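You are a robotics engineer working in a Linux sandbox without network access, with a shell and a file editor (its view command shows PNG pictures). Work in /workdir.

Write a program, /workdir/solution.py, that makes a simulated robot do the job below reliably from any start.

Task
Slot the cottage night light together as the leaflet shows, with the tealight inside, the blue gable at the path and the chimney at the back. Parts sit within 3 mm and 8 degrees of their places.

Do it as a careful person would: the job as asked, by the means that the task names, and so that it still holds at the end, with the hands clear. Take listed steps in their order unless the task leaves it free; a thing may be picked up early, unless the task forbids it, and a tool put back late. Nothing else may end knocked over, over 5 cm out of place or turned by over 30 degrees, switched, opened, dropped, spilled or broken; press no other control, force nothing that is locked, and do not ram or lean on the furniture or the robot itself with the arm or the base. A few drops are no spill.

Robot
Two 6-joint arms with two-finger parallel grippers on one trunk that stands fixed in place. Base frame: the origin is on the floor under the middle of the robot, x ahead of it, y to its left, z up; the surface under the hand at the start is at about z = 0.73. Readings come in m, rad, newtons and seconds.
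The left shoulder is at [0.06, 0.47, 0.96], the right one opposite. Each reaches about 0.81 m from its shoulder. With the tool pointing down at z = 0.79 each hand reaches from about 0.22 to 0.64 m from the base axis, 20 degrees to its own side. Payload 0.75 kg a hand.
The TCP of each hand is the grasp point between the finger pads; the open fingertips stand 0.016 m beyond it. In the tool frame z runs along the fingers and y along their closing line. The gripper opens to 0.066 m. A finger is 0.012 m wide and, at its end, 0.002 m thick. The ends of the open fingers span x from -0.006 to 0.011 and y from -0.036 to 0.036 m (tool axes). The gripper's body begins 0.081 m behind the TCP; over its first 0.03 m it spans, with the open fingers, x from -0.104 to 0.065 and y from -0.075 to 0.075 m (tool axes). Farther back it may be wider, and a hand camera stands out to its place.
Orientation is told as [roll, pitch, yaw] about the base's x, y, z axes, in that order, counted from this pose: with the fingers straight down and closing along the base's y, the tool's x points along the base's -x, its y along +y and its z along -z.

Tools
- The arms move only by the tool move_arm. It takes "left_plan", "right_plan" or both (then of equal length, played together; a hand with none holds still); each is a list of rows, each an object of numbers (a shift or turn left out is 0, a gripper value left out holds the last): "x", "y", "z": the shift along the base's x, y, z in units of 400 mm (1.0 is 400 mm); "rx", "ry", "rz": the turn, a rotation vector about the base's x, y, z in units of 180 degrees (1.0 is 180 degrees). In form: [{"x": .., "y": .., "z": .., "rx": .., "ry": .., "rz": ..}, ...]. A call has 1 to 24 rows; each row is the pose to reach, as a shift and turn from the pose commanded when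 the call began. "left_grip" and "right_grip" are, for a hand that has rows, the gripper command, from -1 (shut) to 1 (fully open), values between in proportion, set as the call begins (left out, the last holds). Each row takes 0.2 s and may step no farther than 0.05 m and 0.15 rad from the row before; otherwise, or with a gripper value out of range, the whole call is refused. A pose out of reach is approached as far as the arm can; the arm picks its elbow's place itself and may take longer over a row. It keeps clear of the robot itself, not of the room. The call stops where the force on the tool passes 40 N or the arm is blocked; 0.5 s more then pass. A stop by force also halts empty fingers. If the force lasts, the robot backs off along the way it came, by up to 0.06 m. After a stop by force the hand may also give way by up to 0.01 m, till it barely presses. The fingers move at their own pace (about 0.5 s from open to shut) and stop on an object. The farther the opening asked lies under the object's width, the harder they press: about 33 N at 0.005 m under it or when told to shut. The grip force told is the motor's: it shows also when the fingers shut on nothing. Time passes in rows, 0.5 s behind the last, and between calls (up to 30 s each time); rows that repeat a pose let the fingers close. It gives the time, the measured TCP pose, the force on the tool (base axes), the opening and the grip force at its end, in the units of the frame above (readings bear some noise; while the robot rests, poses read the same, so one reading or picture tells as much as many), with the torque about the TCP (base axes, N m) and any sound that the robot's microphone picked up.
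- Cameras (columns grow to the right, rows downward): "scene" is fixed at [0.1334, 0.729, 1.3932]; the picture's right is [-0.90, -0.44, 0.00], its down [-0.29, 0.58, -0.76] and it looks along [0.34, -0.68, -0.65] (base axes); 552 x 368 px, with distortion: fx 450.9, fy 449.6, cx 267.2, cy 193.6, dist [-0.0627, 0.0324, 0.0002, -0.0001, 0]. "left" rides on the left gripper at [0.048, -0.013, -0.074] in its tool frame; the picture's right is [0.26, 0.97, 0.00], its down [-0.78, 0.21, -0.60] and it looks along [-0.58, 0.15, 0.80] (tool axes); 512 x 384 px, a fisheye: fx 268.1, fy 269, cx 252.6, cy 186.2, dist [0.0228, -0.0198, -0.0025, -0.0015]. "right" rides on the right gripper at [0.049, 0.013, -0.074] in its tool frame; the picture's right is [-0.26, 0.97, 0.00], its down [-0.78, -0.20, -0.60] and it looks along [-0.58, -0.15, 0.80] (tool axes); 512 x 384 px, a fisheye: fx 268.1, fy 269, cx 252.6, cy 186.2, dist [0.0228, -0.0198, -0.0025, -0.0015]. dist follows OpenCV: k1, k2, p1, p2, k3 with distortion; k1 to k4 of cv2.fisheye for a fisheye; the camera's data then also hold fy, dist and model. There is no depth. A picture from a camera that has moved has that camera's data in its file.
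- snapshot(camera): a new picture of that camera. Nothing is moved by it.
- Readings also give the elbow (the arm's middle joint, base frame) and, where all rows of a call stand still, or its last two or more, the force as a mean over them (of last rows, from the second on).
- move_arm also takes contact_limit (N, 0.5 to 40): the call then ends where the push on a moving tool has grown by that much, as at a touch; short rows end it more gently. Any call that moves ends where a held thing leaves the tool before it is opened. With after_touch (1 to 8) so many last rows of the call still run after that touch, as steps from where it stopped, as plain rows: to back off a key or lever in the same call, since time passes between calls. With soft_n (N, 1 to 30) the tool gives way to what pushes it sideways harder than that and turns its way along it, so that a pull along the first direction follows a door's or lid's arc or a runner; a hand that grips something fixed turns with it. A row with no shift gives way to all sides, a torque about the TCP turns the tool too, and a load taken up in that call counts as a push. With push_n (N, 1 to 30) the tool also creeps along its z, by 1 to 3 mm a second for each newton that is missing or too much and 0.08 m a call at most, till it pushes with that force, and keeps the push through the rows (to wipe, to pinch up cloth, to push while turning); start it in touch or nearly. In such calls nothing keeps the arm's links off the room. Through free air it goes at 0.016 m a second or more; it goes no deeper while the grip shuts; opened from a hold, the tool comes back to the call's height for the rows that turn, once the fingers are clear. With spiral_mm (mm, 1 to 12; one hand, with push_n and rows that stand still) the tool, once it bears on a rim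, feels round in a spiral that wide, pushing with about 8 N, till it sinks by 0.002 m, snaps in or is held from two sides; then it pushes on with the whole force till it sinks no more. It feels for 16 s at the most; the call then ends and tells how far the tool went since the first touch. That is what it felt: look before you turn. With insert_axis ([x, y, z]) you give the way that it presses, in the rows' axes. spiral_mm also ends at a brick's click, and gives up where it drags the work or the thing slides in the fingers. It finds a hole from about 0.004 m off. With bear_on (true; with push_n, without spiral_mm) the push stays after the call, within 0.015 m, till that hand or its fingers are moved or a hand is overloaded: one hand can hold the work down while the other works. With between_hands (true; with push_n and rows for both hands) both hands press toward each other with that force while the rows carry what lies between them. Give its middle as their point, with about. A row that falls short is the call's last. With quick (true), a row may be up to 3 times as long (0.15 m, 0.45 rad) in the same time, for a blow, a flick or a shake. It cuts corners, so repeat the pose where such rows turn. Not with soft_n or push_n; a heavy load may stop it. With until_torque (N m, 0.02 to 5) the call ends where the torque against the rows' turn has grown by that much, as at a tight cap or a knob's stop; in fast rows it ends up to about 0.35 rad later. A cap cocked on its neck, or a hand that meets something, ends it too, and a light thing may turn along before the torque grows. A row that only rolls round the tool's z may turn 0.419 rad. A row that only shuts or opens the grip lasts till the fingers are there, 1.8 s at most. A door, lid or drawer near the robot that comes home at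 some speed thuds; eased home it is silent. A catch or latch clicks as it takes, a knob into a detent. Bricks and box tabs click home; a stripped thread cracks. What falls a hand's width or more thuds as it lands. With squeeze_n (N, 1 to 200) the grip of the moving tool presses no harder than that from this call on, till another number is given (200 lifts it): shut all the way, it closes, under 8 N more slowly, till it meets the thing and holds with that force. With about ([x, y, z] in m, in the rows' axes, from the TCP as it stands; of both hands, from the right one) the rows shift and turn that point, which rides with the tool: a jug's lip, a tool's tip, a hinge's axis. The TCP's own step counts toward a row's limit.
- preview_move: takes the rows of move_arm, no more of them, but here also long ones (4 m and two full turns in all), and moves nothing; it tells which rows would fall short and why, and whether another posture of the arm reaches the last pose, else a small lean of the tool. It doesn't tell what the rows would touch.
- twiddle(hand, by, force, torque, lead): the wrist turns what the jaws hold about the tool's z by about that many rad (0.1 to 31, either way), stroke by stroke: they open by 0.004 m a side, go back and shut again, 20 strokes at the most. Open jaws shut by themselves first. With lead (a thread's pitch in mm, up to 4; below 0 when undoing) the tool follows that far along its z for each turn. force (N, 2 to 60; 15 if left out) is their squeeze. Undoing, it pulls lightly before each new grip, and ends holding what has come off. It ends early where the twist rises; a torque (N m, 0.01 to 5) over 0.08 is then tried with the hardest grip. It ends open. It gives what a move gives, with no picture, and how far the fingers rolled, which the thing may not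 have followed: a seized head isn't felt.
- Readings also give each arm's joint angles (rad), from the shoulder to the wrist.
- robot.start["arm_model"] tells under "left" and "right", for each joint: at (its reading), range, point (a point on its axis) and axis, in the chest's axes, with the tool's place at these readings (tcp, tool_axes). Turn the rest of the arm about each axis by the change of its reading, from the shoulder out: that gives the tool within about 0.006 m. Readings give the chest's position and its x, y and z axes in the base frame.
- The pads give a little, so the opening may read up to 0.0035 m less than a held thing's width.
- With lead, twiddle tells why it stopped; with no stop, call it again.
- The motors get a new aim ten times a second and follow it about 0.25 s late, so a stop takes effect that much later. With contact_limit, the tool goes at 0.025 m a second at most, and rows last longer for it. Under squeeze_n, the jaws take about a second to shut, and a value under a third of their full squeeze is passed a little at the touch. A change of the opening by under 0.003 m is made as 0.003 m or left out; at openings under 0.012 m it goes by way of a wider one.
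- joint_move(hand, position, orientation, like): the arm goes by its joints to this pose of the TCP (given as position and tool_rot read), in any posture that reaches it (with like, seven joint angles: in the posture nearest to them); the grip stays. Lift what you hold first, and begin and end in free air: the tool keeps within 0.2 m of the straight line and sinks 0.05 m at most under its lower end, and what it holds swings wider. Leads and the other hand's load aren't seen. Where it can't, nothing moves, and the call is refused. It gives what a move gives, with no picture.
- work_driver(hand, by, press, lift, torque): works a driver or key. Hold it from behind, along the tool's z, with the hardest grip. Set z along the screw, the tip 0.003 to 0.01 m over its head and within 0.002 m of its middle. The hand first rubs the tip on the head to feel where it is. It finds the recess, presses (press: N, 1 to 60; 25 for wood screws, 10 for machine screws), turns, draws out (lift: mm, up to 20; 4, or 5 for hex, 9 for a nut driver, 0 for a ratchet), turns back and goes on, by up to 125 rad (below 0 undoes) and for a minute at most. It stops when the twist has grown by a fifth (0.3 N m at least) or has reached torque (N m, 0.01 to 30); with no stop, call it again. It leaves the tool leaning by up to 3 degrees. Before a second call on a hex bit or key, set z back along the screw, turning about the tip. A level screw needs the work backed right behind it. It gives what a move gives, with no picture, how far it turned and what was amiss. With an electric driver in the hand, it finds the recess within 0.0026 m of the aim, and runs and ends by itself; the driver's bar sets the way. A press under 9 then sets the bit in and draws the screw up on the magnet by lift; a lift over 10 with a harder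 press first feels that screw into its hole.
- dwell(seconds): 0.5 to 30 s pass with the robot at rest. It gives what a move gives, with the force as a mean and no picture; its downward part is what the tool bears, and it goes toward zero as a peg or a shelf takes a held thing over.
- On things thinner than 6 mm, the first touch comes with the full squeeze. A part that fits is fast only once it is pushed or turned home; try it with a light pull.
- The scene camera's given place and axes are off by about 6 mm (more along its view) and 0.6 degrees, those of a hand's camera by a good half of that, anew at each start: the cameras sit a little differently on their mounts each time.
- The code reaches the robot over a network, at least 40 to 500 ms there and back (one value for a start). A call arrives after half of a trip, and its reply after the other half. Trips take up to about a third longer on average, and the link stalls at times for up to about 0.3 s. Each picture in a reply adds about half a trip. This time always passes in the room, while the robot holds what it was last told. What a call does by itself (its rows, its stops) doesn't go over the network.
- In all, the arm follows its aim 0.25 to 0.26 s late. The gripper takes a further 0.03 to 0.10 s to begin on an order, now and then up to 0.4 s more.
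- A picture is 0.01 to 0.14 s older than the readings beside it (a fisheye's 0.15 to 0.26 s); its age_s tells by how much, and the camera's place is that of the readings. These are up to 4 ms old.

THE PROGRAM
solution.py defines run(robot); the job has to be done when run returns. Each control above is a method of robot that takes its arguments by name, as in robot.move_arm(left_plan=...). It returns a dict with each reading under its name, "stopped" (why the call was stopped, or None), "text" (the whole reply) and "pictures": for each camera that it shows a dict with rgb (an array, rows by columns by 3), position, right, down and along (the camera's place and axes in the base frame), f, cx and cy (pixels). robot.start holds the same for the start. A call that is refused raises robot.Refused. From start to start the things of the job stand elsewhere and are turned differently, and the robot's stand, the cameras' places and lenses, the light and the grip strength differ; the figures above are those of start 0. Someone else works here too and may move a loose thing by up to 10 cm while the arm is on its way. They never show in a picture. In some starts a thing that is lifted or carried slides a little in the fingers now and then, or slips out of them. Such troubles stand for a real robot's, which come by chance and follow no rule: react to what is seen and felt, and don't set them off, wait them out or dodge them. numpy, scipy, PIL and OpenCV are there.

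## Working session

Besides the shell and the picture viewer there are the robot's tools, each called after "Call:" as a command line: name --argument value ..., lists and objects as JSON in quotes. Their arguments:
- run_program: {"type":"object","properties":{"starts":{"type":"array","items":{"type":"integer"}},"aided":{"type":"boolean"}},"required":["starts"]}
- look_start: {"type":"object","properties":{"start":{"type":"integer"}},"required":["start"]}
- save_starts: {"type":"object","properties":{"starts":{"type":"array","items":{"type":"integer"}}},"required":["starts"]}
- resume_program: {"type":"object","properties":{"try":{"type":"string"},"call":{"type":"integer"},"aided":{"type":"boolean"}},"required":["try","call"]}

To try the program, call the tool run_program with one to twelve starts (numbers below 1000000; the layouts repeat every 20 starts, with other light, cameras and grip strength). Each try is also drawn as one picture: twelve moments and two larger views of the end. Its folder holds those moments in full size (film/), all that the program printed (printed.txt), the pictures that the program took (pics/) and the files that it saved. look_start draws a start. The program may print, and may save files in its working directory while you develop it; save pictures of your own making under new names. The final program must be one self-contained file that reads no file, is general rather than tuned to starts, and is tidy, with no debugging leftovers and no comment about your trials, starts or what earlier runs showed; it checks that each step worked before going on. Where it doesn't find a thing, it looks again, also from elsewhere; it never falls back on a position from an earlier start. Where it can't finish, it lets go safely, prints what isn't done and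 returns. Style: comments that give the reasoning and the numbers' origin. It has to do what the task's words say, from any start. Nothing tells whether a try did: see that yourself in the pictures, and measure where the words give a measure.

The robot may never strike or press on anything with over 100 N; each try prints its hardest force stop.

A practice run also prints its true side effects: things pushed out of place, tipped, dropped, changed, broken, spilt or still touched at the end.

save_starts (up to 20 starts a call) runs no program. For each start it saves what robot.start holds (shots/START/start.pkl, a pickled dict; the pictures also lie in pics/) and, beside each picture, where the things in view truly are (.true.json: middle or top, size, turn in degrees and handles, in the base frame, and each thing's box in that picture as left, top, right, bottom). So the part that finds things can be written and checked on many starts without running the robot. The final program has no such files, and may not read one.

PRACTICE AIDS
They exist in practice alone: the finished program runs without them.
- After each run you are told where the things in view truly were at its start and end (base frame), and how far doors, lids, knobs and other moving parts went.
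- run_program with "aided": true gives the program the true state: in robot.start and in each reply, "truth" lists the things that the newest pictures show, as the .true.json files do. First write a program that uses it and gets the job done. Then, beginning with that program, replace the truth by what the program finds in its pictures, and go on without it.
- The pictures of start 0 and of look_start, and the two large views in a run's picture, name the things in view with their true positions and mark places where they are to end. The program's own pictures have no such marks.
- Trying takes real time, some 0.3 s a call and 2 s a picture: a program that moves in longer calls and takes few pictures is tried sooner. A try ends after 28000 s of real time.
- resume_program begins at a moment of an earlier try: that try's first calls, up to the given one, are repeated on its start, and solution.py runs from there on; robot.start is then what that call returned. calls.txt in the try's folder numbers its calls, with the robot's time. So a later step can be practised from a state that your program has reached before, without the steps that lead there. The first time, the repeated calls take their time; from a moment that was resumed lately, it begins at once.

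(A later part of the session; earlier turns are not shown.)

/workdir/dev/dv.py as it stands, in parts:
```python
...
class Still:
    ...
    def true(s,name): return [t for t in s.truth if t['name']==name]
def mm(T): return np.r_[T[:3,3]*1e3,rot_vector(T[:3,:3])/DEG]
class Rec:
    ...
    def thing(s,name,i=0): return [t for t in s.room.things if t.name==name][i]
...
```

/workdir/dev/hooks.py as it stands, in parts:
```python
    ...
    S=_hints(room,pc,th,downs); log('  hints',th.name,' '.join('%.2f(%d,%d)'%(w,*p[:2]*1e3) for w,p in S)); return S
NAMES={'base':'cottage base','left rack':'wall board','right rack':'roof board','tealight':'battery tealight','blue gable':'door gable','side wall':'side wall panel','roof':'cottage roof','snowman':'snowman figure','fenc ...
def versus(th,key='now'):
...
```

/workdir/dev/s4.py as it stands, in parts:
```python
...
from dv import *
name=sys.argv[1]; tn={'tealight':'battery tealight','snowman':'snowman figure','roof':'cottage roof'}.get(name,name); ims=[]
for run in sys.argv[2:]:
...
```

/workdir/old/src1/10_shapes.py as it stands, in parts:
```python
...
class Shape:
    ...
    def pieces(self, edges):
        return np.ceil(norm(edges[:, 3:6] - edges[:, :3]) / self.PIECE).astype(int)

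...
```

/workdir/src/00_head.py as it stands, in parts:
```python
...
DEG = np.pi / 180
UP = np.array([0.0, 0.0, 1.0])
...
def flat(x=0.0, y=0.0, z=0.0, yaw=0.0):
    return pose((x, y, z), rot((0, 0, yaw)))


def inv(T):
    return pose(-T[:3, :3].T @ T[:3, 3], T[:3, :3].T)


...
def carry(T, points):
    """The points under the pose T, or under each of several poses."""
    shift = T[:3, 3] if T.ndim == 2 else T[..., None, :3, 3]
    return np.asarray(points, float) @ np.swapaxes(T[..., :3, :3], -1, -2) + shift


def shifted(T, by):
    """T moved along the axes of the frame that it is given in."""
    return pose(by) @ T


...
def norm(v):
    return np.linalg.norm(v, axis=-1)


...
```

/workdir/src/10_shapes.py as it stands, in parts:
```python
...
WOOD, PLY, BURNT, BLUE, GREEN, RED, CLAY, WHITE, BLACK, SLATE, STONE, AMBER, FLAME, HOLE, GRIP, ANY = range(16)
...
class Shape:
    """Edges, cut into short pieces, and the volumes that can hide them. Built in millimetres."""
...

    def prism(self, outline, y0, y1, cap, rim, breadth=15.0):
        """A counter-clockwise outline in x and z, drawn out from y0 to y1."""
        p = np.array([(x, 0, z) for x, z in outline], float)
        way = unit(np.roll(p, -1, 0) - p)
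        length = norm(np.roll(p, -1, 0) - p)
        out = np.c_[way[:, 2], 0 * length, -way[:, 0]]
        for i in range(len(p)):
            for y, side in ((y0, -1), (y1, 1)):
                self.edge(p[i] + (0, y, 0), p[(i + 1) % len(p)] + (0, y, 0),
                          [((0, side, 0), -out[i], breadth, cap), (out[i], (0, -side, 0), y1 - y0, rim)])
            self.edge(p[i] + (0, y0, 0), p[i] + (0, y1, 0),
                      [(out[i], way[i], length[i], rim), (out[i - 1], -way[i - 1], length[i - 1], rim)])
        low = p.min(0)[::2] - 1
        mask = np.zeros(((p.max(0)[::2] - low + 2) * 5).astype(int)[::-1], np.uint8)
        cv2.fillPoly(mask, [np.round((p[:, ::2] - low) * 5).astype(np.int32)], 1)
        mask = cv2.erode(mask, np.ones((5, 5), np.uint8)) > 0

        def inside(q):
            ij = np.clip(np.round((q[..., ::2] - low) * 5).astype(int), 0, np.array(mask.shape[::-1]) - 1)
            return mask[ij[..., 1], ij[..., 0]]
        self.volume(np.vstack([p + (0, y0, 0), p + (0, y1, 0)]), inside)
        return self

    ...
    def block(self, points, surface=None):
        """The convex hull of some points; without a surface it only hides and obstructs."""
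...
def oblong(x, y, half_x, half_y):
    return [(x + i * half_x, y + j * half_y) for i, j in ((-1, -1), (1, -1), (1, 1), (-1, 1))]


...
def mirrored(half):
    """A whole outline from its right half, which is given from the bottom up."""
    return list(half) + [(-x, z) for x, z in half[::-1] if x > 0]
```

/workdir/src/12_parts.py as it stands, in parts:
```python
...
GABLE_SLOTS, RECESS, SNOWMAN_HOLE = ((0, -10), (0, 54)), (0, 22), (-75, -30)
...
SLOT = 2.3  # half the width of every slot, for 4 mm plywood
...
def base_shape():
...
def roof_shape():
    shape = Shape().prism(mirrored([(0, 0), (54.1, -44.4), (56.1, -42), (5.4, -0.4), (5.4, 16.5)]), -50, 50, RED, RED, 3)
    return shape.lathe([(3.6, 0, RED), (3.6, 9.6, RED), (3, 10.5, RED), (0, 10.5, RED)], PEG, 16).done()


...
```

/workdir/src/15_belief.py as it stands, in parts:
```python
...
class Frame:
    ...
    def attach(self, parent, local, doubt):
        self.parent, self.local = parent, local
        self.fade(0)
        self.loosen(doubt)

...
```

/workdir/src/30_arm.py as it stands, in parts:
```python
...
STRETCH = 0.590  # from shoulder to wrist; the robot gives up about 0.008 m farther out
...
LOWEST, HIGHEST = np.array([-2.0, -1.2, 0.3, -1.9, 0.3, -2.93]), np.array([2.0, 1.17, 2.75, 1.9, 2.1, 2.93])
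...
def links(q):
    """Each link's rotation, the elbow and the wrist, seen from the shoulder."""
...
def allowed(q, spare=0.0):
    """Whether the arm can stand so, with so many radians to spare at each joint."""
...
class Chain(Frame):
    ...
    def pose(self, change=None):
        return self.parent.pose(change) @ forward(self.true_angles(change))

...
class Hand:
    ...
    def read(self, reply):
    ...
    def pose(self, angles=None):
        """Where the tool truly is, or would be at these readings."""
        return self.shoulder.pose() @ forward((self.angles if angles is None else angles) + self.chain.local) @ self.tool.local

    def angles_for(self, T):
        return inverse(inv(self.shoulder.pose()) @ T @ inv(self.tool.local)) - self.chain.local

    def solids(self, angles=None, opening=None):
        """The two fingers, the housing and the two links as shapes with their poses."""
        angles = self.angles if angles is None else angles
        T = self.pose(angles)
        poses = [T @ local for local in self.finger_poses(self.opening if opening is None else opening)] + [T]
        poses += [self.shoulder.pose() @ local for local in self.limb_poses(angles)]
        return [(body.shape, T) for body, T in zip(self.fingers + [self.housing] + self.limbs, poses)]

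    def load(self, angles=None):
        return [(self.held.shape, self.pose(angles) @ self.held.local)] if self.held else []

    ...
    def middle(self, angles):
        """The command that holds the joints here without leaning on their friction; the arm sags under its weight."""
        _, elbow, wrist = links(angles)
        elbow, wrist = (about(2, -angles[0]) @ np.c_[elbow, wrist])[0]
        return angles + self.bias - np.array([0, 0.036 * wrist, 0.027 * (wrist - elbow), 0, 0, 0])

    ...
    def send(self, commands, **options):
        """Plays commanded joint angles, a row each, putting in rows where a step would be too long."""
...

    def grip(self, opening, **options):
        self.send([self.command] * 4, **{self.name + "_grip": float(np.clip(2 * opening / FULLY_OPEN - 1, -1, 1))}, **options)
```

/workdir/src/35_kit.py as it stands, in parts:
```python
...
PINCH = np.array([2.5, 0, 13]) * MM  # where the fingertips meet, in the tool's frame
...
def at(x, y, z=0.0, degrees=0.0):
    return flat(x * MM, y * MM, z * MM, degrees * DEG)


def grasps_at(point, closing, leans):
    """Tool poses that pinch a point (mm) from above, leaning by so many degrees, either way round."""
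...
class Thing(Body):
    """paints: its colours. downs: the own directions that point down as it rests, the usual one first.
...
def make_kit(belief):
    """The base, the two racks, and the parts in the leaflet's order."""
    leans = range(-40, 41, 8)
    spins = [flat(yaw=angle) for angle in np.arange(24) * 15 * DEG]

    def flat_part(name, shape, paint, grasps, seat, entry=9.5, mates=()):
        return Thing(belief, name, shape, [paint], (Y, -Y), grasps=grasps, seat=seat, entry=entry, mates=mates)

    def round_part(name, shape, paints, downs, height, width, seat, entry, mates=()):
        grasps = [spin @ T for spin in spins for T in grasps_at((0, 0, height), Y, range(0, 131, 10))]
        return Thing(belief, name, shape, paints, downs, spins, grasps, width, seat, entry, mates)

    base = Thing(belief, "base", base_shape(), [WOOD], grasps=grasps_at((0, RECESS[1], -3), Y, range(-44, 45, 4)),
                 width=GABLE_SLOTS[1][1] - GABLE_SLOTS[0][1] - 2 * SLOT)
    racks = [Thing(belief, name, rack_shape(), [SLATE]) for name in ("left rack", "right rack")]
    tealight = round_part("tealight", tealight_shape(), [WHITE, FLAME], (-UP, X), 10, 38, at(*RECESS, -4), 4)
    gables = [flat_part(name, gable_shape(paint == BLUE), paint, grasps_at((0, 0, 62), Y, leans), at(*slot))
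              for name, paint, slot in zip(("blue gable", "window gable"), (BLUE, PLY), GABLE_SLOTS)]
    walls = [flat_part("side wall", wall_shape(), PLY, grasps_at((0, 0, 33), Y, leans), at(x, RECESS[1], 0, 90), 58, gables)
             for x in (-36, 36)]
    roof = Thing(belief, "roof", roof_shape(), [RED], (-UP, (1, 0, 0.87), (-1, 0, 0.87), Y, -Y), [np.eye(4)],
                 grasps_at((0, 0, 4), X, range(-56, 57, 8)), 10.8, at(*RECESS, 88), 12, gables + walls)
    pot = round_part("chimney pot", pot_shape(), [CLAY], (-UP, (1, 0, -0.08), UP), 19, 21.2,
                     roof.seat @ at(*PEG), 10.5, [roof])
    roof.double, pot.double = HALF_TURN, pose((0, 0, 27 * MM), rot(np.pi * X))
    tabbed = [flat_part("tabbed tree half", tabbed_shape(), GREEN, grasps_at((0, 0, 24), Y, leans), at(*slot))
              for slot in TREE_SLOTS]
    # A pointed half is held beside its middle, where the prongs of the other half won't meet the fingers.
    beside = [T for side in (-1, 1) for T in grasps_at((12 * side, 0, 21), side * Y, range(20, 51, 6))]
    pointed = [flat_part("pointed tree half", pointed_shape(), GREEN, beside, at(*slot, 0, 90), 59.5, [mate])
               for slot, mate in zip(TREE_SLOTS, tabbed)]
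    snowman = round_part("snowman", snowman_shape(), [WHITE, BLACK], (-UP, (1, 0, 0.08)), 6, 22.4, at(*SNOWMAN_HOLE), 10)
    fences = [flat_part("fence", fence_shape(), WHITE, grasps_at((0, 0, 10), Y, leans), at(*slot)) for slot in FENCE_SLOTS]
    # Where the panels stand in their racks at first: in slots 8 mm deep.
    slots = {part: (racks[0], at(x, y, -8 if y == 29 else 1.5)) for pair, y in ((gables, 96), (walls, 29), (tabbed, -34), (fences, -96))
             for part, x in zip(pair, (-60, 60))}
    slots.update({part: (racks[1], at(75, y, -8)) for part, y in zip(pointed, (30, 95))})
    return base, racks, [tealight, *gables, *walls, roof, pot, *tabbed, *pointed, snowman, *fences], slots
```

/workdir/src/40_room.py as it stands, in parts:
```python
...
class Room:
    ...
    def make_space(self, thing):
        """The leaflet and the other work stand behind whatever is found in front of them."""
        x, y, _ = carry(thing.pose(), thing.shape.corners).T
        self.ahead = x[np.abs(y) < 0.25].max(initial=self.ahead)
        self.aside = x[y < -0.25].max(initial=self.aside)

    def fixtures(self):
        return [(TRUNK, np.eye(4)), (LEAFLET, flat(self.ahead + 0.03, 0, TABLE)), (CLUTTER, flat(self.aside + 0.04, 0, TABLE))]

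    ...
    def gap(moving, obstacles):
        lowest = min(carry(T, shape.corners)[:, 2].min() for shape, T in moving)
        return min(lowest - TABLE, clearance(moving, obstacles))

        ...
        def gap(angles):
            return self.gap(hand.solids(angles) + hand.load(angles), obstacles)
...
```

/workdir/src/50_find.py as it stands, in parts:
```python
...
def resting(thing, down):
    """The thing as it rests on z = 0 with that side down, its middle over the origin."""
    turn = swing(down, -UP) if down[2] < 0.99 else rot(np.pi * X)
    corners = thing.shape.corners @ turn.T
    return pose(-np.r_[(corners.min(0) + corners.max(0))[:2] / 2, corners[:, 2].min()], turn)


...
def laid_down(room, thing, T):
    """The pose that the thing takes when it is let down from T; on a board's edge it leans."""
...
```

View /workdir/v/a.png

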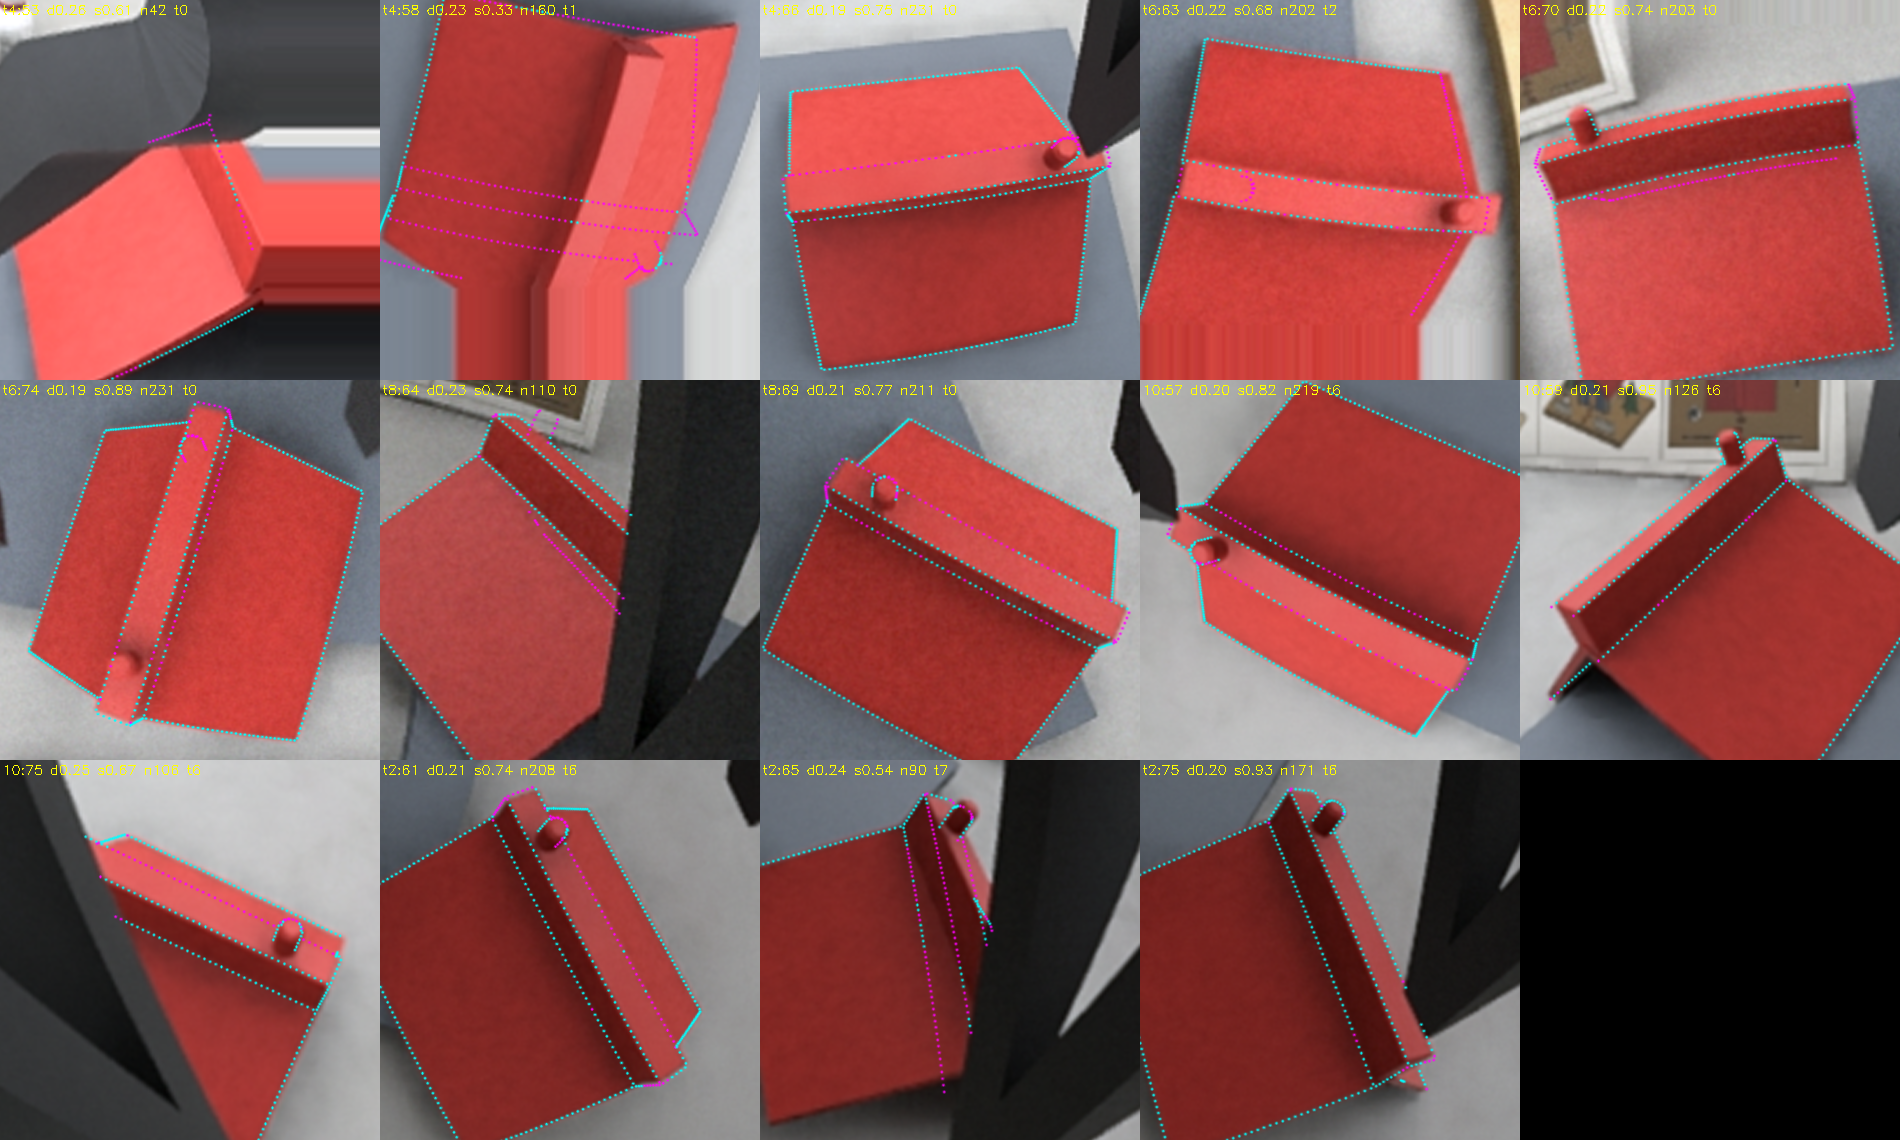

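```bash
cd /workdir; python - <<'EOF'
p='src/35_kit.py'; s=open(p).read()
s=s.replace('''    base = Thing(belief, "base", base_shape(), [WOOD], grasps=grasps_at((0, RECESS[1], -3), Y, range(-44, 45, 4)),
                 width=GABLE_SLOTS[1][1] - GABLE_SLOTS[0][1] - 2 * SLOT)
''','''    # The base is too wide for the grip; it is held by spreading the fingertips in its recess.
    base = Thing(belief, "base", base_shape(), [WOOD], width=0,
                 grasps=[at(*RECESS) @ spin @ T for spin in spins for T in grasps_at((0, 0, -1), Y, range(0, 41, 8))])
''')
open(p,'w').write(s)
p='src/30_arm.py'; s=open(p).read()
s=s.replace('''    def grip(self, opening, **options):''','''    def relax(self):
        """Takes the command back to where the hand is, so that it neither presses nor creeps."""
        self.send([self.middle(self.angles)] * 2)

    def grip(self, opening, **options):''')
open(p,'w').write(s)
EOF
cat > src/60_plan.py <<'EOF'


# ---------------------------------------------------------------------------------------------
# Planning: which hand holds a thing how, so that it can both take it and set it down
# ---------------------------------------------------------------------------------------------

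SPARE_OPENING = 0.014  # the fingers come and go this much wider than the thing
HOVER = 0.014  # how far above a thing the fingertips, or above its mates a held part, pause for a look


def strain(hand, poses):
    """Rates tool poses; near the ends of its joints or of its reach the arm is less exact."""
    angles = hand.angles_for(poses)
    near_ends = (np.exp((LOWEST - angles) / 0.12) + np.exp((angles - HIGHEST) / 0.12)).sum(-1)
    stretched = np.exp((norm(links(angles)[2]) - STRETCH) / 0.015)
    cost = near_ends + stretched + 0.1 * np.abs(angles[..., 3]) + 0.03 * np.abs(angles[..., 5]) + np.arccos(-poses[..., 2, 2]) ** 2
    return np.where(allowed(angles, 0.02), cost, np.inf)


def headroom(thing, T, tool):
    """How far the tool has to rise for its fingertips to hover above the thing, which lies at T."""
    return carry(T, thing.shape.corners)[:, 2].max() - carry(tool, PINCH)[2] + HOVER


def shaft(hand, tool, height, opening, obstacles):
    """The least gap around the hand on its way straight up from a tool pose; -1 if it can't go that way."""
    path = hand.angles_for(np.array([shifted(tool, rise * UP) for rise in np.linspace(0, height, int(height / 0.015) + 2)]))
    if not allowed(path, 0.01).all():
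        return -1.0
    return min(Room.gap(hand.solids(angles, opening), obstacles) for angles in path)


def crowding(gap):
    """Rates a gap; the hand is placed to about a millimetre."""
    return np.inf if gap < 0.0012 else 0.004 / gap


def choose(room, thing, goals, hands=None, shunned=()):
    """The hand, the grasp and the one of the goals (poses of the thing) that suit best, or None."""
    start, opening = thing.pose(), thing.width + SPARE_OPENING
    obstacles = room.solids([thing]) + room.fixtures()
    # The fingers come from above, so they have to close sideways.
    grasps = [T for T in thing.grasps if abs((start @ T)[2, 1]) < 0.15 and not any(T is other for other in shunned)]
    if not grasps:
        return None
    hands = hands or room.hands
    takes, puts = start @ np.array(grasps), np.array(goals)[:, None] @ np.array(grasps)
    costs = np.array([strain(hand, takes) + strain(hand, puts) for hand in hands])
    costs[:, np.abs(puts[..., 2, 1]) > 0.15] = np.inf
    best, least, taking, checks = None, np.inf, {}, 0
    for index in np.argsort(costs, axis=None):
        h, g, k = np.unravel_index(index, costs.shape)
        if costs[h, g, k] >= least - 0.2 or checks > (300 if best is None else 40):
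            break
        if (h, k) not in taking:
            taking[h, k] = crowding(shaft(hands[h], takes[k], headroom(thing, start, takes[k]), opening, obstacles))
            checks += 1
        if costs[h, g, k] + taking[h, k] < least:
            height = max(headroom(thing, goals[g], puts[g, k]), thing.entry + HOVER)
            cost = costs[h, g, k] + taking[h, k] + crowding(shaft(hands[h], puts[g, k], height, opening, obstacles))
            checks += 1
            if cost < least:
                best, least = (hands[h], grasps[k], g), cost
    return best
EOF
cat >> dev/dv.py <<'EOF'
TN={'base':'cottage base','left rack':'wall board','right rack':'roof board','tealight':'battery tealight','blue gable':'door gable','side wall':'side wall panel','roof':'cottage roof','snowman':'snowman figure','fence':'picket fence'}
def layout(n):
    """A room with everything at its true place (racks from their panels)."""
    s=Still(n); room=Room(s); tr=[t for f in glob.glob(f'/workdir/shots/{n}/pics/*.true.json') for t in json.load(open(f))['things']]
    get=lambda name:[t for t in tr if t['name']==name]
    def put(th,T): th.attach(room.table,inv(room.table.pose())@T,np.zeros(6)); th.known=True
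    t=get('cottage base')[0]; put(room.base,flat(*t['centre'][:2],.746,t['yaw']*DEG))
    t=get('door gable')[0]; put(room.racks[0],flat(*t['centre'][:2],.742,t['yaw']*DEG)@at(60,-96))
    t=min(get('pointed tree half'),key=lambda t:t['centre'][0]); put(room.racks[1],flat(*t['centre'][:2],.742,t['yaw']*DEG)@at(-75,-30))
    for p in room.parts:
        if p in room.slots: p.attach(*room.slots[p],np.zeros(6)); p.known=True
        elif get(TN.get(p.name,p.name)):
            t=get(TN.get(p.name,p.name))[0]; T=flat(0,0,0,t['yaw']*DEG)
            if t.get('tilt',0)>60: T=flat(0,0,0,(t['yaw']+{2:-94,8:0}[n%20]*0-90)*DEG)@resting(p,p.downs[1])
            T=shifted(T,np.array(t['centre'])-carry(T,p.shape.middle)); put(p,T if t.get('tilt',0)==0 else laid_down(room,p,T))
        else: print('missing',n,p.name)
    for th in room.things:
        if th.known: room.make_space(th)
    room.margin=.014
    return room
EOF
cat > dev/p1.py <<'EOF'
from dv import *
for n,x,y,yaw in [(0,.355,.02,180),(0,.34,.02,180),(0,.34,0.0,180),(0,.34,.04,180),(0,.325,.02,180)]:
    room=layout(n); room.base.local=flat(x,y,.016,yaw*DEG); print(n,x,y,yaw)
    for p in room.parts:
        t=time.time(); goals=[room.base.pose()@p.seat@tw for tw in p.twins]; c=choose(room,p,goals)
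        if c is None: print('  ',p.name,'NONE'); g=0
        else:
            h,G,g=c; obs=room.solids([p])+room.fixtures(); A,B=p.pose()@G,goals[g]@G; o=p.width+SPARE_OPENING
            print('   %-18s %-5s lean %3.0f/%3.0f gap %.1f/%.1f wrist %.3f J %s %.1fs'%(p.name,h.name,np.arccos(-A[2,2])/DEG,np.arccos(-B[2,2])/DEG,shaft(h,A,headroom(p,p.pose(),A),o,obs)*1e3,shaft(h,B,max(headroom(p,goals[g],B),p.entry+HOVER),o,obs)*1e3,norm(links(h.angles_for(B))[2]),h.angles_for(B)[3:],time.time()-t)) if p.name not in('tealight','fence','blue gable') else 0
        p.attach(room.base,p.seat@p.twins[g],np.zeros(6))
EOF
python dev/p1.py
```

```text
0 0.355 0.02 180
   window gable       left  lean  16/ 16 gap 50.0/31.4 wrist 0.560 J [ 0.27  1.17 -1.22] 0.0s
   side wall          left  lean   0/  0 gap 23.0/6.2 wrist 0.575 J [ 0.    1.3  -2.53] 0.4s
   side wall          left  lean   0/  0 gap 23.0/6.2 wrist 0.542 J [0.   1.16 0.5 ] 0.3s
   roof               right lean   7/  0 gap 42.2/22.0 wrist 0.559 J [0.   1.33 2.58] 0.0s
   chimney pot        right lean  10/ 10 gap 16.2/15.7 wrist 0.506 J [ 0.02  1.05 -0.08] 0.3s
   tabbed tree half NONE
   tabbed tree half   left  lean   8/  8 gap 23.8/22.3 wrist 0.507 J [0.16 0.98 1.84] 0.3s
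   pointed tree half  right lean  32/ 32 gap 10.4/4.6 wrist 0.514 J [ 0.65  0.71 -1.29] 0.5s
   pointed tree half  right lean  20/ 20 gap 10.5/2.5 wrist 0.435 J [ 0.33  0.53 -0.76] 0.4s
   snowman NONE
0 0.34 0.02 180
   window gable       left  lean   8/  8 gap 50.0/31.4 wrist 0.565 J [0.13 1.24 1.99] 0.0s
   side wall          left  lean   0/  0 gap 23.0/6.2 wrist 0.567 J [ 0.    1.26 -2.55] 0.3s
   side wall          left  lean   0/  0 gap 23.0/6.2 wrist 0.535 J [0.   1.13 0.47] 0.3s
   roof               right lean   7/  0 gap 42.2/22.0 wrist 0.551 J [0.  1.3 2.6] 0.0s
   chimney pot        right lean  10/ 10 gap 16.2/15.7 wrist 0.498 J [ 0.01  1.03 -0.06] 0.3s
   tabbed tree half NONE
   tabbed tree half   left  lean   8/  8 gap 23.8/22.3 wrist 0.502 J [0.16 0.97 1.81] 0.3s
   pointed tree half  right lean  32/ 32 gap 10.4/4.6 wrist 0.503 J [ 0.68  0.67 -1.3 ] 0.5s
   pointed tree half  right lean  20/ 20 gap 10.5/2.5 wrist 0.428 J [ 0.32  0.5  -0.73] 0.3s
   snowman NONE
0 0.34 0.0 180
   window gable       left  lean  16/ 16 gap 50.0/31.4 wrist 0.570 J [0.27 1.22 1.88] 0.0s
   side wall          left  lean   8/  8 gap 22.8/1.7 wrist 0.563 J [-0.09  1.13  0.63] 0.3s
   side wall          left  lean   0/  0 gap 23.0/6.2 wrist 0.552 J [0.   1.2  0.46] 0.3s
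   roof               right lean   3/  8 gap 45.5/21.6 wrist 0.559 J [-0.07  1.45  2.62] 0.0s
   chimney pot        right lean  10/ 10 gap 16.2/15.7 wrist 0.482 J [ 0.02  0.99 -0.08] 0.3s
   tabbed tree half NONE
   tabbed tree half   left  lean   8/  8 gap 23.8/22.3 wrist 0.521 J [0.16 1.03 1.81] 0.2s
   pointed tree half  right lean  32/ 32 gap 10.4/4.6 wrist 0.489 J [ 0.71  0.65 -1.37] 0.5s
   pointed tree half  right lean  20/ 20 gap 11.7/2.8 wrist 0.566 J [-0.12  1.54 -0.32] 0.4s
   snowman NONE
0 0.34 0.04 180
   window gable       left  lean   8/  8 gap 50.0/31.4 wrist 0.549 J [ 0.13  1.18 -1.14] 0.0s
   side wall          left  lean   0/  0 gap 23.0/6.2 wrist 0.554 J [0.   1.21 0.61] 0.3s
   side wall          left  lean   0/  0 gap 23.0/6.2 wrist 0.517 J [0.   1.08 0.49] 0.3s
   roof               right lean   7/  0 gap 42.2/22.0 wrist 0.568 J [0.   1.37 2.62] 0.0s
   chimney pot        right lean  10/ 10 gap 16.2/15.7 wrist 0.514 J [ 0.01  1.07 -0.03] 0.3s
   tabbed tree half   left  lean   0/  0 gap 23.5/5.5 wrist 0.584 J [0.   1.34 2.25] 0.5s
   tabbed tree half   left  lean   8/  8 gap 23.8/22.3 wrist 0.483 J [0.17 0.92 1.81] 0.3s
   pointed tree half  right lean  32/ 32 gap 10.4/4.6 wrist 0.517 J [ 0.64  0.69 -1.23] 0.5s
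   pointed tree half  right lean  20/ 20 gap 10.5/2.5 wrist 0.446 J [ 0.29  0.54 -0.67] 0.3s
   snowman NONE
0 0.325 0.02 180
   window gable       left  lean   8/  8 gap 50.0/31.4 wrist 0.558 J [0.14 1.22 1.96] 0.0s
   side wall          left  lean   0/  0 gap 23.0/6.2 wrist 0.563 J [0.   1.24 0.57] 0.3s
   side wall          left  lean   0/  0 gap 23.0/6.2 wrist 0.528 J [0.   1.11 0.45] 0.3s
   roof               right lean   7/  0 gap 42.2/22.0 wrist 0.543 J [0.   1.28 2.62] 0.0s
   chimney pot        right lean  10/ 10 gap 16.2/15.7 wrist 0.490 J [ 0.01  1.01 -0.03] 0.2s
   tabbed tree half NONE
   tabbed tree half   left  lean   8/  8 gap 23.8/18.4 wrist 0.497 J [0.16 0.96 1.78] 0.3s
   pointed tree half  right lean  32/ 32 gap 10.4/4.6 wrist 0.492 J [ 0.7   0.63 -1.31] 0.5s
   pointed tree half  right lean  20/ 20 gap 10.5/2.5 wrist 0.422 J [ 0.31  0.48 -0.69] 0.3s
   snowman NONE
```

```bash
cd /workdir; python - <<'EOF'
p='src/60_plan.py'; s=open(p).read()
a=s.index("    best, least, taking, checks")
s=s[:a]+'''    checked = {}

    def room_for(hand, tool, height):
        key = hand, tuple(tool.round(4).ravel())  # a round thing has the same tool poses many times over
        if key not in checked:
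            checked[key] = crowding(shaft(hand, tool, height, opening, obstacles))
        return checked[key]

    best, least = None, np.inf
    for index in np.argsort(costs, axis=None):
        h, g, k = np.unravel_index(index, costs.shape)
        if costs[h, g, k] >= least - 0.2 or len(checked) > (400 if best is None else 60):
            break
        cost = costs[h, g, k] + room_for(hands[h], takes[k], headroom(thing, start, takes[k]))
        if cost < least:
            cost += room_for(hands[h], puts[g, k], max(headroom(thing, goals[g], puts[g, k]), thing.entry + HOVER))
        if cost < least:
            best, least = (hands[h], grasps[k], g), cost
    return best
'''
open(p,'w').write(s)
EOF
cat > dev/p1.py <<'EOF'
from dv import *
for n,x,y,yaw in eval(sys.argv[1]):
    room=layout(n); room.base.local=flat(x,y,.016,yaw*DEG); out='%d %.3f %.3f %d'%(n,x,y,yaw); t=time.time()
    for p in room.parts:
        goals=[room.base.pose()@p.seat@tw for tw in p.twins]; c=choose(room,p,goals)
        if c is None: out+=' | %s NONE'%p.name[:4]; g=0
        else:
            h,G,g=c; obs=room.solids([p])+room.fixtures(); A,B=p.pose()@G,goals[g]@G; o=p.width+SPARE_OPENING
            out+=' | %s %s%.0f g%.0f/%.0f w%.0f'%(p.name[:4],h.name[0],np.arccos(-B[2,2])/DEG,shaft(h,A,headroom(p,p.pose(),A),o,obs)*1e3,shaft(h,B,max(headroom(p,goals[g],B),p.entry+HOVER),o,obs)*1e3,1e3*norm(links(h.angles_for(B))[2])) if p.name not in('fence','blue gable') else ''
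        p.attach(room.base,p.seat@p.twins[g],np.zeros(6))
    print(out,'%.0fs'%(time.time()-t))
EOF
python dev/p1.py "[(0,.355,y,a) for a in (180,195,210) for y in (0,.02,.04)]"
```

```text
0 0.355 0.000 180 | teal r10 g8/4 w511 | wind l24 g50/31 w565 | side l8 g23/2 w571 | side l0 g23/6 w559 | roof r0 g42/22 w542 | chim r10 g16/16 w490 | tabb NONE | tabb l8 g24/22 w525 | poin r32 g10/5 w501 | poin r20 g11/2 w418 | snow NONE 6s
0 0.355 0.020 180 | teal r10 g8/4 w525 | wind l16 g50/31 w560 | side l0 g23/6 w575 | side l0 g23/6 w542 | roof r0 g42/22 w559 | chim r10 g16/16 w506 | tabb NONE | tabb l8 g24/22 w507 | poin r32 g10/5 w514 | poin r20 g11/2 w435 | snow NONE 5s
0 0.355 0.040 180 | teal r10 g8/4 w537 | wind l8 g50/31 w556 | side l0 g23/6 w563 | side l0 g23/6 w524 | roof r0 g42/22 w575 | chim r10 g16/16 w522 | tabb NONE | tabb l8 g24/22 w488 | poin r32 g10/5 w527 | poin r20 g11/2 w453 | snow NONE 5s
0 0.355 0.000 195 | teal r10 g8/4 w515 | wind l40 g47/30 w585 | side l8 g23/2 w563 | side l0 g23/6 w570 | roof r8 g45/22 w566 | chim r10 g16/16 w500 | tabb NONE | tabb l8 g24/22 w557 | poin r32 g10/5 w546 | poin r20 g11/6 w539 | snow NONE 5s
0 0.355 0.020 195 | teal r10 g8/4 w531 | wind l16 g50/31 w578 | side l0 g23/6 w574 | side l0 g23/6 w553 | roof r0 g42/22 w563 | chim r10 g16/16 w515 | tabb NONE | tabb l8 g24/22 w539 | poin r32 g10/5 w559 | poin r20 g11/6 w558 | snow NONE 6s
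0 0.355 0.040 195 | teal r10 g8/4 w541 | wind l8 g50/31 w567 | side l0 g23/6 w558 | side l0 g23/6 w535 | roof r0 g42/22 w579 | chim r10 g16/16 w531 | tabb l0 g23/14 w581 | tabb l8 g24/22 w520 | poin r32 g10/5 w572 | poin r32 g10/5 w425 | snow NONE 5s
0 0.355 0.000 210 | teal r10 g8/4 w516 | wind NONE | side l8 g23/2 w553 | side l0 g23/6 w580 | roof r8 g45/22 w564 | chim r10 g16/16 w512 | tabb NONE | tabb l0 g23/14 w584 | poin NONE | poin r20 g11/6 w512 | snow NONE 5s
0 0.355 0.020 210 | teal r10 g8/4 w533 | wind NONE | side l0 g23/6 w567 | side l0 g23/6 w563 | roof r0 g42/22 w568 | chim r10 g16/16 w527 | tabb l0 g23/14 w576 | tabb l0 g23/14 w566 | poin NONE | poin r20 g11/6 w531 | snow NONE 5s
0 0.355 0.040 210 | teal r10 g8/4 w545 | wind l0 g50/31 w578 | side l0 g23/6 w551 | side l0 g23/6 w545 | roof NONE | chim r20 g16/15 w506 | tabb l0 g23/14 w561 | tabb l8 g24/22 w551 | poin NONE | poin r20 g11/6 w550 | snow NONE 4s
```

```bash
cd /workdir; python - <<'EOF'
p='src/35_kit.py'; s=open(p).read()
s=s.replace("leans = range(-40, 41, 8)","leans = range(-44, 45, 4)")
s=s.replace("GREEN, grasps_at((0, 0, 24), Y, leans), at(*slot))","GREEN, grasps_at((0, 0, 24), Y, leans) + grasps_at((0, 0, 42), Y, leans),\n                        at(*slot))")
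open(p,'w').write(s)
EOF
cat > dev/p2.py <<'EOF'
from dv import *
room=layout(0); room.base.local=flat(.355,.03,.016,185*DEG)
sn=[p for p in room.parts if p.name=='snowman'][0]; print(mm(sn.pose()))
for p in room.parts[:11]: p.attach(room.base,p.seat,np.zeros(6))
obs=room.solids([sn])+room.fixtures(); G=room.base.pose()@sn.seat
for h in room.hands:
  for T in (sn.pose(),G):
    res=[]
    for k,g in enumerate(sn.grasps):
        A=T@g; c=strain(h,A)
        if np.isfinite(c): res.append((round(np.arccos(-A[2,2])/DEG),k//28*15,k%2,round(float(c),2),round(1e3*shaft(h,A,headroom(sn,T,A),sn.width+SPARE_OPENING,obs),1)))
    print(h.name,len(res),sorted([r for r in res if r[-1]>1],key=lambda r:r[3])[:10])
EOF
python dev/p2.py
```

```text
[ 432.  -471.   739.5   -0.    -0.  -146. ]
left 0 []
left 203 [(10, 240, 0, 0.2, np.float64(2.6)), (10, 240, 1, 0.21, np.float64(4.0)), (0, 15, 1, 0.23, np.float64(4.0)), (0, 195, 0, 0.23, np.float64(4.0)), (10, 225, 1, 0.25, np.float64(4.3)), (10, 225, 0, 0.26, np.float64(3.7)), (20, 255, 0, 0.27, np.float64(3.1)), (20, 240, 0, 0.3, np.float64(3.5)), (20, 240, 1, 0.3, np.float64(4.4)), (10, 210, 1, 0.33, np.float64(4.3))]
right 283 [(10, 135, 1, 0.05, np.float64(13.8)), (10, 150, 1, 0.05, np.float64(13.8)), (10, 120, 1, 0.06, np.float64(13.8)), (0, 150, 1, 0.06, np.float64(13.5)), (10, 165, 1, 0.06, np.float64(13.8)), (0, 330, 0, 0.06, np.float64(13.5)), (0, 120, 1, 0.07, np.float64(13.5)), (0, 135, 1, 0.07, np.float64(13.5)), (0, 165, 1, 0.07, np.float64(13.5)), (10, 180, 1, 0.07, np.float64(13.8))]
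right 45 []
```

```bash
cd /workdir; export OMP_NUM_THREADS=1 OPENBLAS_NUM_THREADS=1; sed -i "s/if p.name not in('fence','blue gable')/if p.name not in('tealight','blue gable')/; s/ g%.0f\/%.0f w%.0f'/ g%.0s%.0f w%.0f'/" dev/p1.py; python dev/p1.py "[(0,.355,y,a) for a in (-30,-15,0) for y in (0,.02,.04)]" > v/o1.txt & python dev/p1.py "[(0,.355,y,a) for a in (15,170,185) for y in (0,.02,.04)]" > v/o2.txt; wait; cat v/o1.txt v/o2.txt
```

```text
0 0.355 0.000 -30 | wind l4 g31 w524 | side l0 g6 w515 | side l0 g6 w577 | roof r16 g21 w528 | chim r20 g16 w551 | tabb l0 g23 w470 | tabb l12 g6 w582 | poin r20 g6 w502 | poin r20 g6 w509 | snow r10 g4 w503 | fenc l12 g5 w499 | fenc NONE 4s
0 0.355 0.020 -30 | wind l0 g31 w522 | side l0 g6 w498 | side l0 g6 w561 | roof r16 g21 w544 | chim r20 g16 w567 | tabb l0 g23 w453 | tabb l12 g6 w566 | poin r20 g6 w520 | poin r20 g6 w524 | snow r10 g4 w522 | fenc l8 g5 w491 | fenc NONE 4s
0 0.355 0.040 -30 | wind l0 g31 w507 | side l0 g6 w482 | side l0 g6 w547 | roof r16 g21 w561 | chim r30 g16 w548 | tabb l0 g23 w436 | tabb l8 g11 w564 | poin r20 g6 w539 | poin r20 g6 w539 | snow r10 g4 w541 | fenc l8 g5 w473 | fenc NONE 4s
0 0.355 0.000 -15 | wind l0 g31 w525 | side l0 g6 w516 | side l0 g6 w567 | roof r16 g21 w529 | chim r20 g16 w548 | tabb l0 g23 w479 | tabb l12 g6 w571 | poin r20 g6 w479 | poin r20 g6 w536 | snow r10 g4 w484 | fenc l12 g5 w532 | fenc NONE 4s
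0 0.355 0.020 -15 | wind l0 g31 w509 | side l0 g6 w499 | side l0 g6 w554 | roof r16 g21 w546 | chim r20 g16 w565 | tabb l0 g23 w461 | tabb l8 g11 w567 | poin r20 g6 w497 | poin r20 g6 w550 | snow r10 g4 w502 | fenc l12 g5 w513 | fenc NONE 4s
0 0.355 0.040 -15 | wind l0 g31 w494 | side l0 g6 w483 | side l0 g6 w538 | roof r16 g21 w563 | chim r30 g15 w547 | tabb l0 g23 w444 | tabb l4 g17 w564 | poin r20 g6 w516 | poin r20 g6 w566 | snow r10 g4 w521 | fenc l12 g5 w494 | fenc NONE 4s
0 0.355 0.000 0 | wind l0 g31 w515 | side l0 g6 w521 | side l0 g6 w560 | roof r16 g21 w533 | chim r20 g16 w543 | tabb l0 g23 w494 | tabb l8 g11 w568 | poin r20 g6 w462 | poin r20 g6 w563 | snow r0 g4 w494 | fenc l12 g5 w566 | fenc NONE 4s
0 0.355 0.020 0 | wind l0 g31 w499 | side l0 g6 w503 | side l0 g6 w544 | roof r16 g21 w549 | chim r20 g16 w560 | tabb l0 g23 w476 | tabb l4 g17 w562 | poin r20 g6 w480 | poin r26 g6 w563 | snow r10 g4 w478 | fenc l12 g5 w547 | fenc NONE 4s
0 0.355 0.040 0 | wind l0 g31 w483 | side l0 g6 w486 | side l0 g6 w528 | roof r16 g21 w566 | chim r30 g16 w542 | tabb l0 g23 w458 | tabb l0 g23 w557 | poin r20 g6 w498 | poin r26 g6 w577 | snow r10 g4 w496 | fenc l12 g5 w528 | fenc NONE 4s
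0 0.355 0.000 15 | wind l0 g31 w508 | side l0 g6 w527 | side l0 g6 w549 | roof r16 g21 w539 | chim r20 g15 w535 | tabb l0 g23 w513 | tabb l4 g17 w558 | poin r20 g6 w452 | poin r26 g6 w578 | snow r0 g4 w483 | fenc NONE | fenc NONE 4s
0 0.355 0.020 15 | wind l0 g31 w492 | side l0 g6 w510 | side l0 g6 w533 | roof r16 g21 w555 | chim r20 g15 w552 | tabb l0 g23 w495 | tabb l0 g23 w550 | poin r20 g6 w469 | poin r32 g5 w583 | snow r0 g4 w500 | fenc l12 g5 w579 | fenc NONE 4s
0 0.355 0.040 15 | wind l0 g31 w476 | side l0 g6 w493 | side l0 g6 w518 | roof r24 g20 w552 | chim r20 g15 w570 | tabb l0 g23 w477 | tabb l0 g23 w535 | poin r20 g6 w487 | poin r44 g2 w579 | snow r0 g4 w518 | fenc l12 g5 w560 | fenc NONE 4s
0 0.355 0.000 170 | wind l16 g31 w563 | side l8 g2 w577 | side l0 g6 w552 | roof r0 g22 w540 | chim r10 g16 w486 | tabb NONE | tabb l0 g23 w524 | poin r32 g5 w472 | poin r20 g2 w424 | snow NONE | fenc l0 g5 w560 | fenc l8 g8 w443 7s
0 0.355 0.020 170 | wind l12 g31 w556 | side l4 g5 w571 | side l0 g6 w534 | roof r0 g22 w557 | chim r10 g16 w502 | tabb l12 g6 w586 | tabb l0 g23 w506 | poin r32 g5 w485 | poin r20 g2 w442 | snow NONE | fenc l4 g5 w557 | fenc l8 g8 w425 6s
0 0.355 0.040 170 | wind l8 g31 w547 | side l0 g6 w562 | side l0 g6 w517 | roof r0 g22 w573 | chim r10 g16 w518 | tabb l12 g6 w570 | tabb l0 g23 w488 | poin r32 g5 w499 | poin r20 g2 w461 | snow NONE | fenc l4 g5 w543 | fenc l8 g8 w408 6s
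0 0.355 0.000 185 | wind l24 g31 w574 | side l8 g2 w569 | side l0 g6 w563 | roof r0 g22 w543 | chim r10 g16 w493 | tabb NONE | tabb l0 g23 w547 | poin r32 g5 w516 | poin r20 g3 w562 | snow NONE | fenc l4 g5 w544 | fenc l8 g8 w456 7s
0 0.355 0.020 185 | wind l16 g31 w565 | side l4 g5 w565 | side l0 g6 w545 | roof r0 g22 w560 | chim r10 g16 w509 | tabb l12 g6 w581 | tabb l0 g23 w528 | poin r32 g5 w529 | poin r20 g2 w430 | snow NONE | fenc l8 g5 w539 | fenc l8 g8 w438 6s
0 0.355 0.040 185 | wind l8 g31 w559 | side l0 g6 w562 | side l0 g6 w528 | roof r0 g22 w576 | chim r10 g16 w525 | tabb l8 g11 w573 | tabb l0 g23 w510 | poin r32 g5 w542 | poin r20 g2 w447 | snow NONE | fenc l8 g5 w526 | fenc l8 g8 w420 6s
```

```bash
cd /workdir; export OMP_NUM_THREADS=1 OPENBLAS_NUM_THREADS=1; python - <<'EOF'
p='src/12_parts.py'; s=open(p).read()
s=s.replace('''    shape = Shape().prism(mirrored([(0, 0), (54.1, -44.4), (56.1, -42), (5.4, -0.4), (5.4, 16.5)]), -50, 50, RED, RED, 3)
''','''    slope, bar = [(0, 0), (54.1, -44.4), (56.1, -42), (5.4, -0.4)], oblong(0, 8.25, 5.4, 8.25)
    shape = Shape().prism(mirrored(slope + [(5.4, 16.5)]), -50, 50, RED, RED, 3, [slope, [(-x, z) for x, z in slope], bar])
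''')
open(p,'w').write(s)
p='src/10_shapes.py'; s=open(p).read()
s=s.replace('''    def prism(self, outline, y0, y1, cap, rim, breadth=15.0):
        """A counter-clockwise outline in x and z, drawn out from y0 to y1."""''','''    def prism(self, outline, y0, y1, cap, rim, breadth=15.0, pieces=()):
        """A counter-clockwise outline in x and z, drawn out from y0 to y1. A hollow one may give its convex pieces."""''')
s=s.replace('''        low = p.min(0)[::2] - 1
''','''        for piece in pieces:
            self.block([(x, y, z) for x, z in piece for y in (y0, y1)])
        if pieces:
            return self
        low = p.min(0)[::2] - 1
''')
open(p,'w').write(s)
EOF
cat > dev/p2.py <<'EOF'
from dv import *
room=layout(0); h=room.left
for p in room.parts[:12]: p.attach(room.base,p.seat,np.zeros(6))
for x,y,yaw in ((.355,.03,0),(.355,.03,10),(.345,.04,5)):
  room.base.local=flat(x,y,.016,yaw*DEG); print(x,y,yaw)
  for f in room.parts[12:]:
    obs=room.solids(room.parts[12:])+room.fixtures(); G=room.base.pose()@f.seat
    for px,pz in ((0,10),(0,18),(-12,18),(12,18)):
      out=''
      for lean in range(0,45,4):
        best=None
        for A in G@np.array(grasps_at((px,0,pz),Y,[lean,-lean])):
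          if np.isfinite(strain(h,A)):
            g=shaft(h,A,.035,.012,obs); w=norm(links(h.angles_for(A))[2]); 
            if best is None or g>best[0]: best=(g,w)
        out+=' %d:%s'%(lean,'-' if best is None else '%.0f/%.0f'%(best[0]*1e3,best[1]*1e3))
      print('  ',f.seat[0,3],px,pz,out)
EOF
python dev/p2.py
```

```text
0.355 0.03 0
   -0.065 0 10  0:8/554 4:8/548 8:8/542 12:8/539 16:8/534 20:8/530 24:6/526 28:1/522 32:-4/519 36:-8/517 40:-12/515 44:-15/514
   -0.065 0 18  0:10/556 4:11/550 8:11/544 12:11/539 16:11/534 20:11/530 24:7/526 28:1/522 32:-4/519 36:-8/517 40:-12/515 44:-15/513
   -0.065 -12 18  0:11/549 4:11/544 8:12/538 12:12/533 16:11/530 20:4/526 24:-3/522 28:-7/519 32:-13/516 36:-19/514 40:-24/513 44:-27/512
   -0.065 12 18  0:7/559 4:8/553 8:9/547 12:10/543 16:10/538 20:9/533 24:9/529 28:9/525 32:8/522 36:4/519 40:0/517 44:-3/515
   0.065 0 10  0:- 4:- 8:- 12:- 16:0/587 20:0/582 24:-3/575 28:-10/569 32:-15/562 36:-15/557 40:-14/554 44:-12/549
   0.065 0 18  0:- 4:- 8:- 12:- 16:1/587 20:1/582 24:-0/575 28:-6/569 32:-10/563 36:-13/558 40:-15/554 44:-13/549
   0.065 -12 18  0:- 4:- 8:- 12:- 16:0/583 20:-3/576 24:-4/570 28:-7/564 32:-8/556 36:-8/552 40:-7/548 44:-4/544
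   0.065 12 18  0:- 4:- 8:- 12:- 16:- 20:3/586 24:1/581 28:0/575 32:-3/569 36:-11/563 40:-15/557 44:-15/553
0.355 0.03 10
   -0.065 0 10  0:8/569 4:8/565 8:8/562 12:8/560 16:8/557 20:8/555 24:7/553 28:7/552 32:5/551 36:1/551 40:-3/551 44:-6/551
   -0.065 0 18  0:10/570 4:11/567 8:11/563 12:11/560 16:11/557 20:11/555 24:11/553 28:10/552 32:5/551 36:1/551 40:-3/550 44:-6/551
   -0.065 -12 18  0:11/567 4:11/563 8:12/560 12:12/557 16:12/556 20:12/554 24:5/552 28:-1/551 32:-7/550 36:-11/550 40:-14/550 44:-17/551
   -0.065 12 18  0:7/572 4:8/568 8:9/565 12:10/563 16:10/560 20:9/557 24:9/555 28:9/553 32:9/552 36:8/551 40:8/551 44:6/551
   0.065 0 10  0:- 4:- 8:- 12:- 16:- 20:0/588 24:-3/583 28:-10/579 32:-15/575 36:-15/571 40:-14/569 44:-12/567
   0.065 0 18  0:- 4:- 8:- 12:- 16:- 20:-0/586 24:0/583 28:-6/579 32:-10/575 36:-13/572 40:-15/569 44:-13/566
   0.065 -12 18  0:- 4:- 8:- 12:- 16:-2/587 20:-3/584 24:-4/579 28:-7/575 32:-8/572 36:-8/568 40:-7/565 44:-4/563
   0.065 12 18  0:- 4:- 8:- 12:- 16:- 20:- 24:1/587 28:0/583 32:-3/579 36:-11/575 40:-15/572 44:-15/569
0.345 0.04 5
   -0.065 0 10  0:8/548 4:8/544 8:8/539 12:8/537 16:8/533 20:7/530 24:-0/527 28:-5/525 32:-10/523 36:-14/522 40:-18/522 44:-21/521
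   -0.065 0 18  0:10/550 4:11/545 8:11/541 12:11/537 16:11/533 20:9/530 24:2/527 28:-3/525 32:-9/523 36:-14/522 40:-18/521 44:-21/521
   -0.065 -12 18  0:11/546 4:11/540 8:12/536 12:12/533 16:8/565 20:4/571 24:1/577 28:0/583 32:-16/522 36:-22/521 40:-27/520 44:-33/520
   -0.065 12 18  0:7/553 4:8/548 8:9/543 12:10/540 16:10/536 20:9/533 24:9/530 28:7/527 32:2/525 36:-2/523 40:-6/522 44:-9/522
   0.065 0 10  0:- 4:- 8:- 12:1/584 16:1/578 20:0/572 24:-3/566 28:-10/561 32:-15/556 36:-15/551 40:-14/549 44:-12/545
   0.065 0 18  0:- 4:- 8:- 12:5/584 16:1/578 20:1/572 24:0/566 28:-6/561 32:-10/556 36:-13/552 40:-15/547 44:-13/544
   0.065 -12 18  0:- 4:- 8:1/583 12:1/579 16:-0/573 20:-3/567 24:-4/561 28:-7/556 32:-8/550 36:-8/547 40:-7/543 44:-4/541
   0.065 12 18  0:- 4:- 8:- 12:-1000/588 16:8/583 20:4/577 24:1/571 28:0/565 32:-3/560 36:-11/556 40:-15/552 44:-15/548
```

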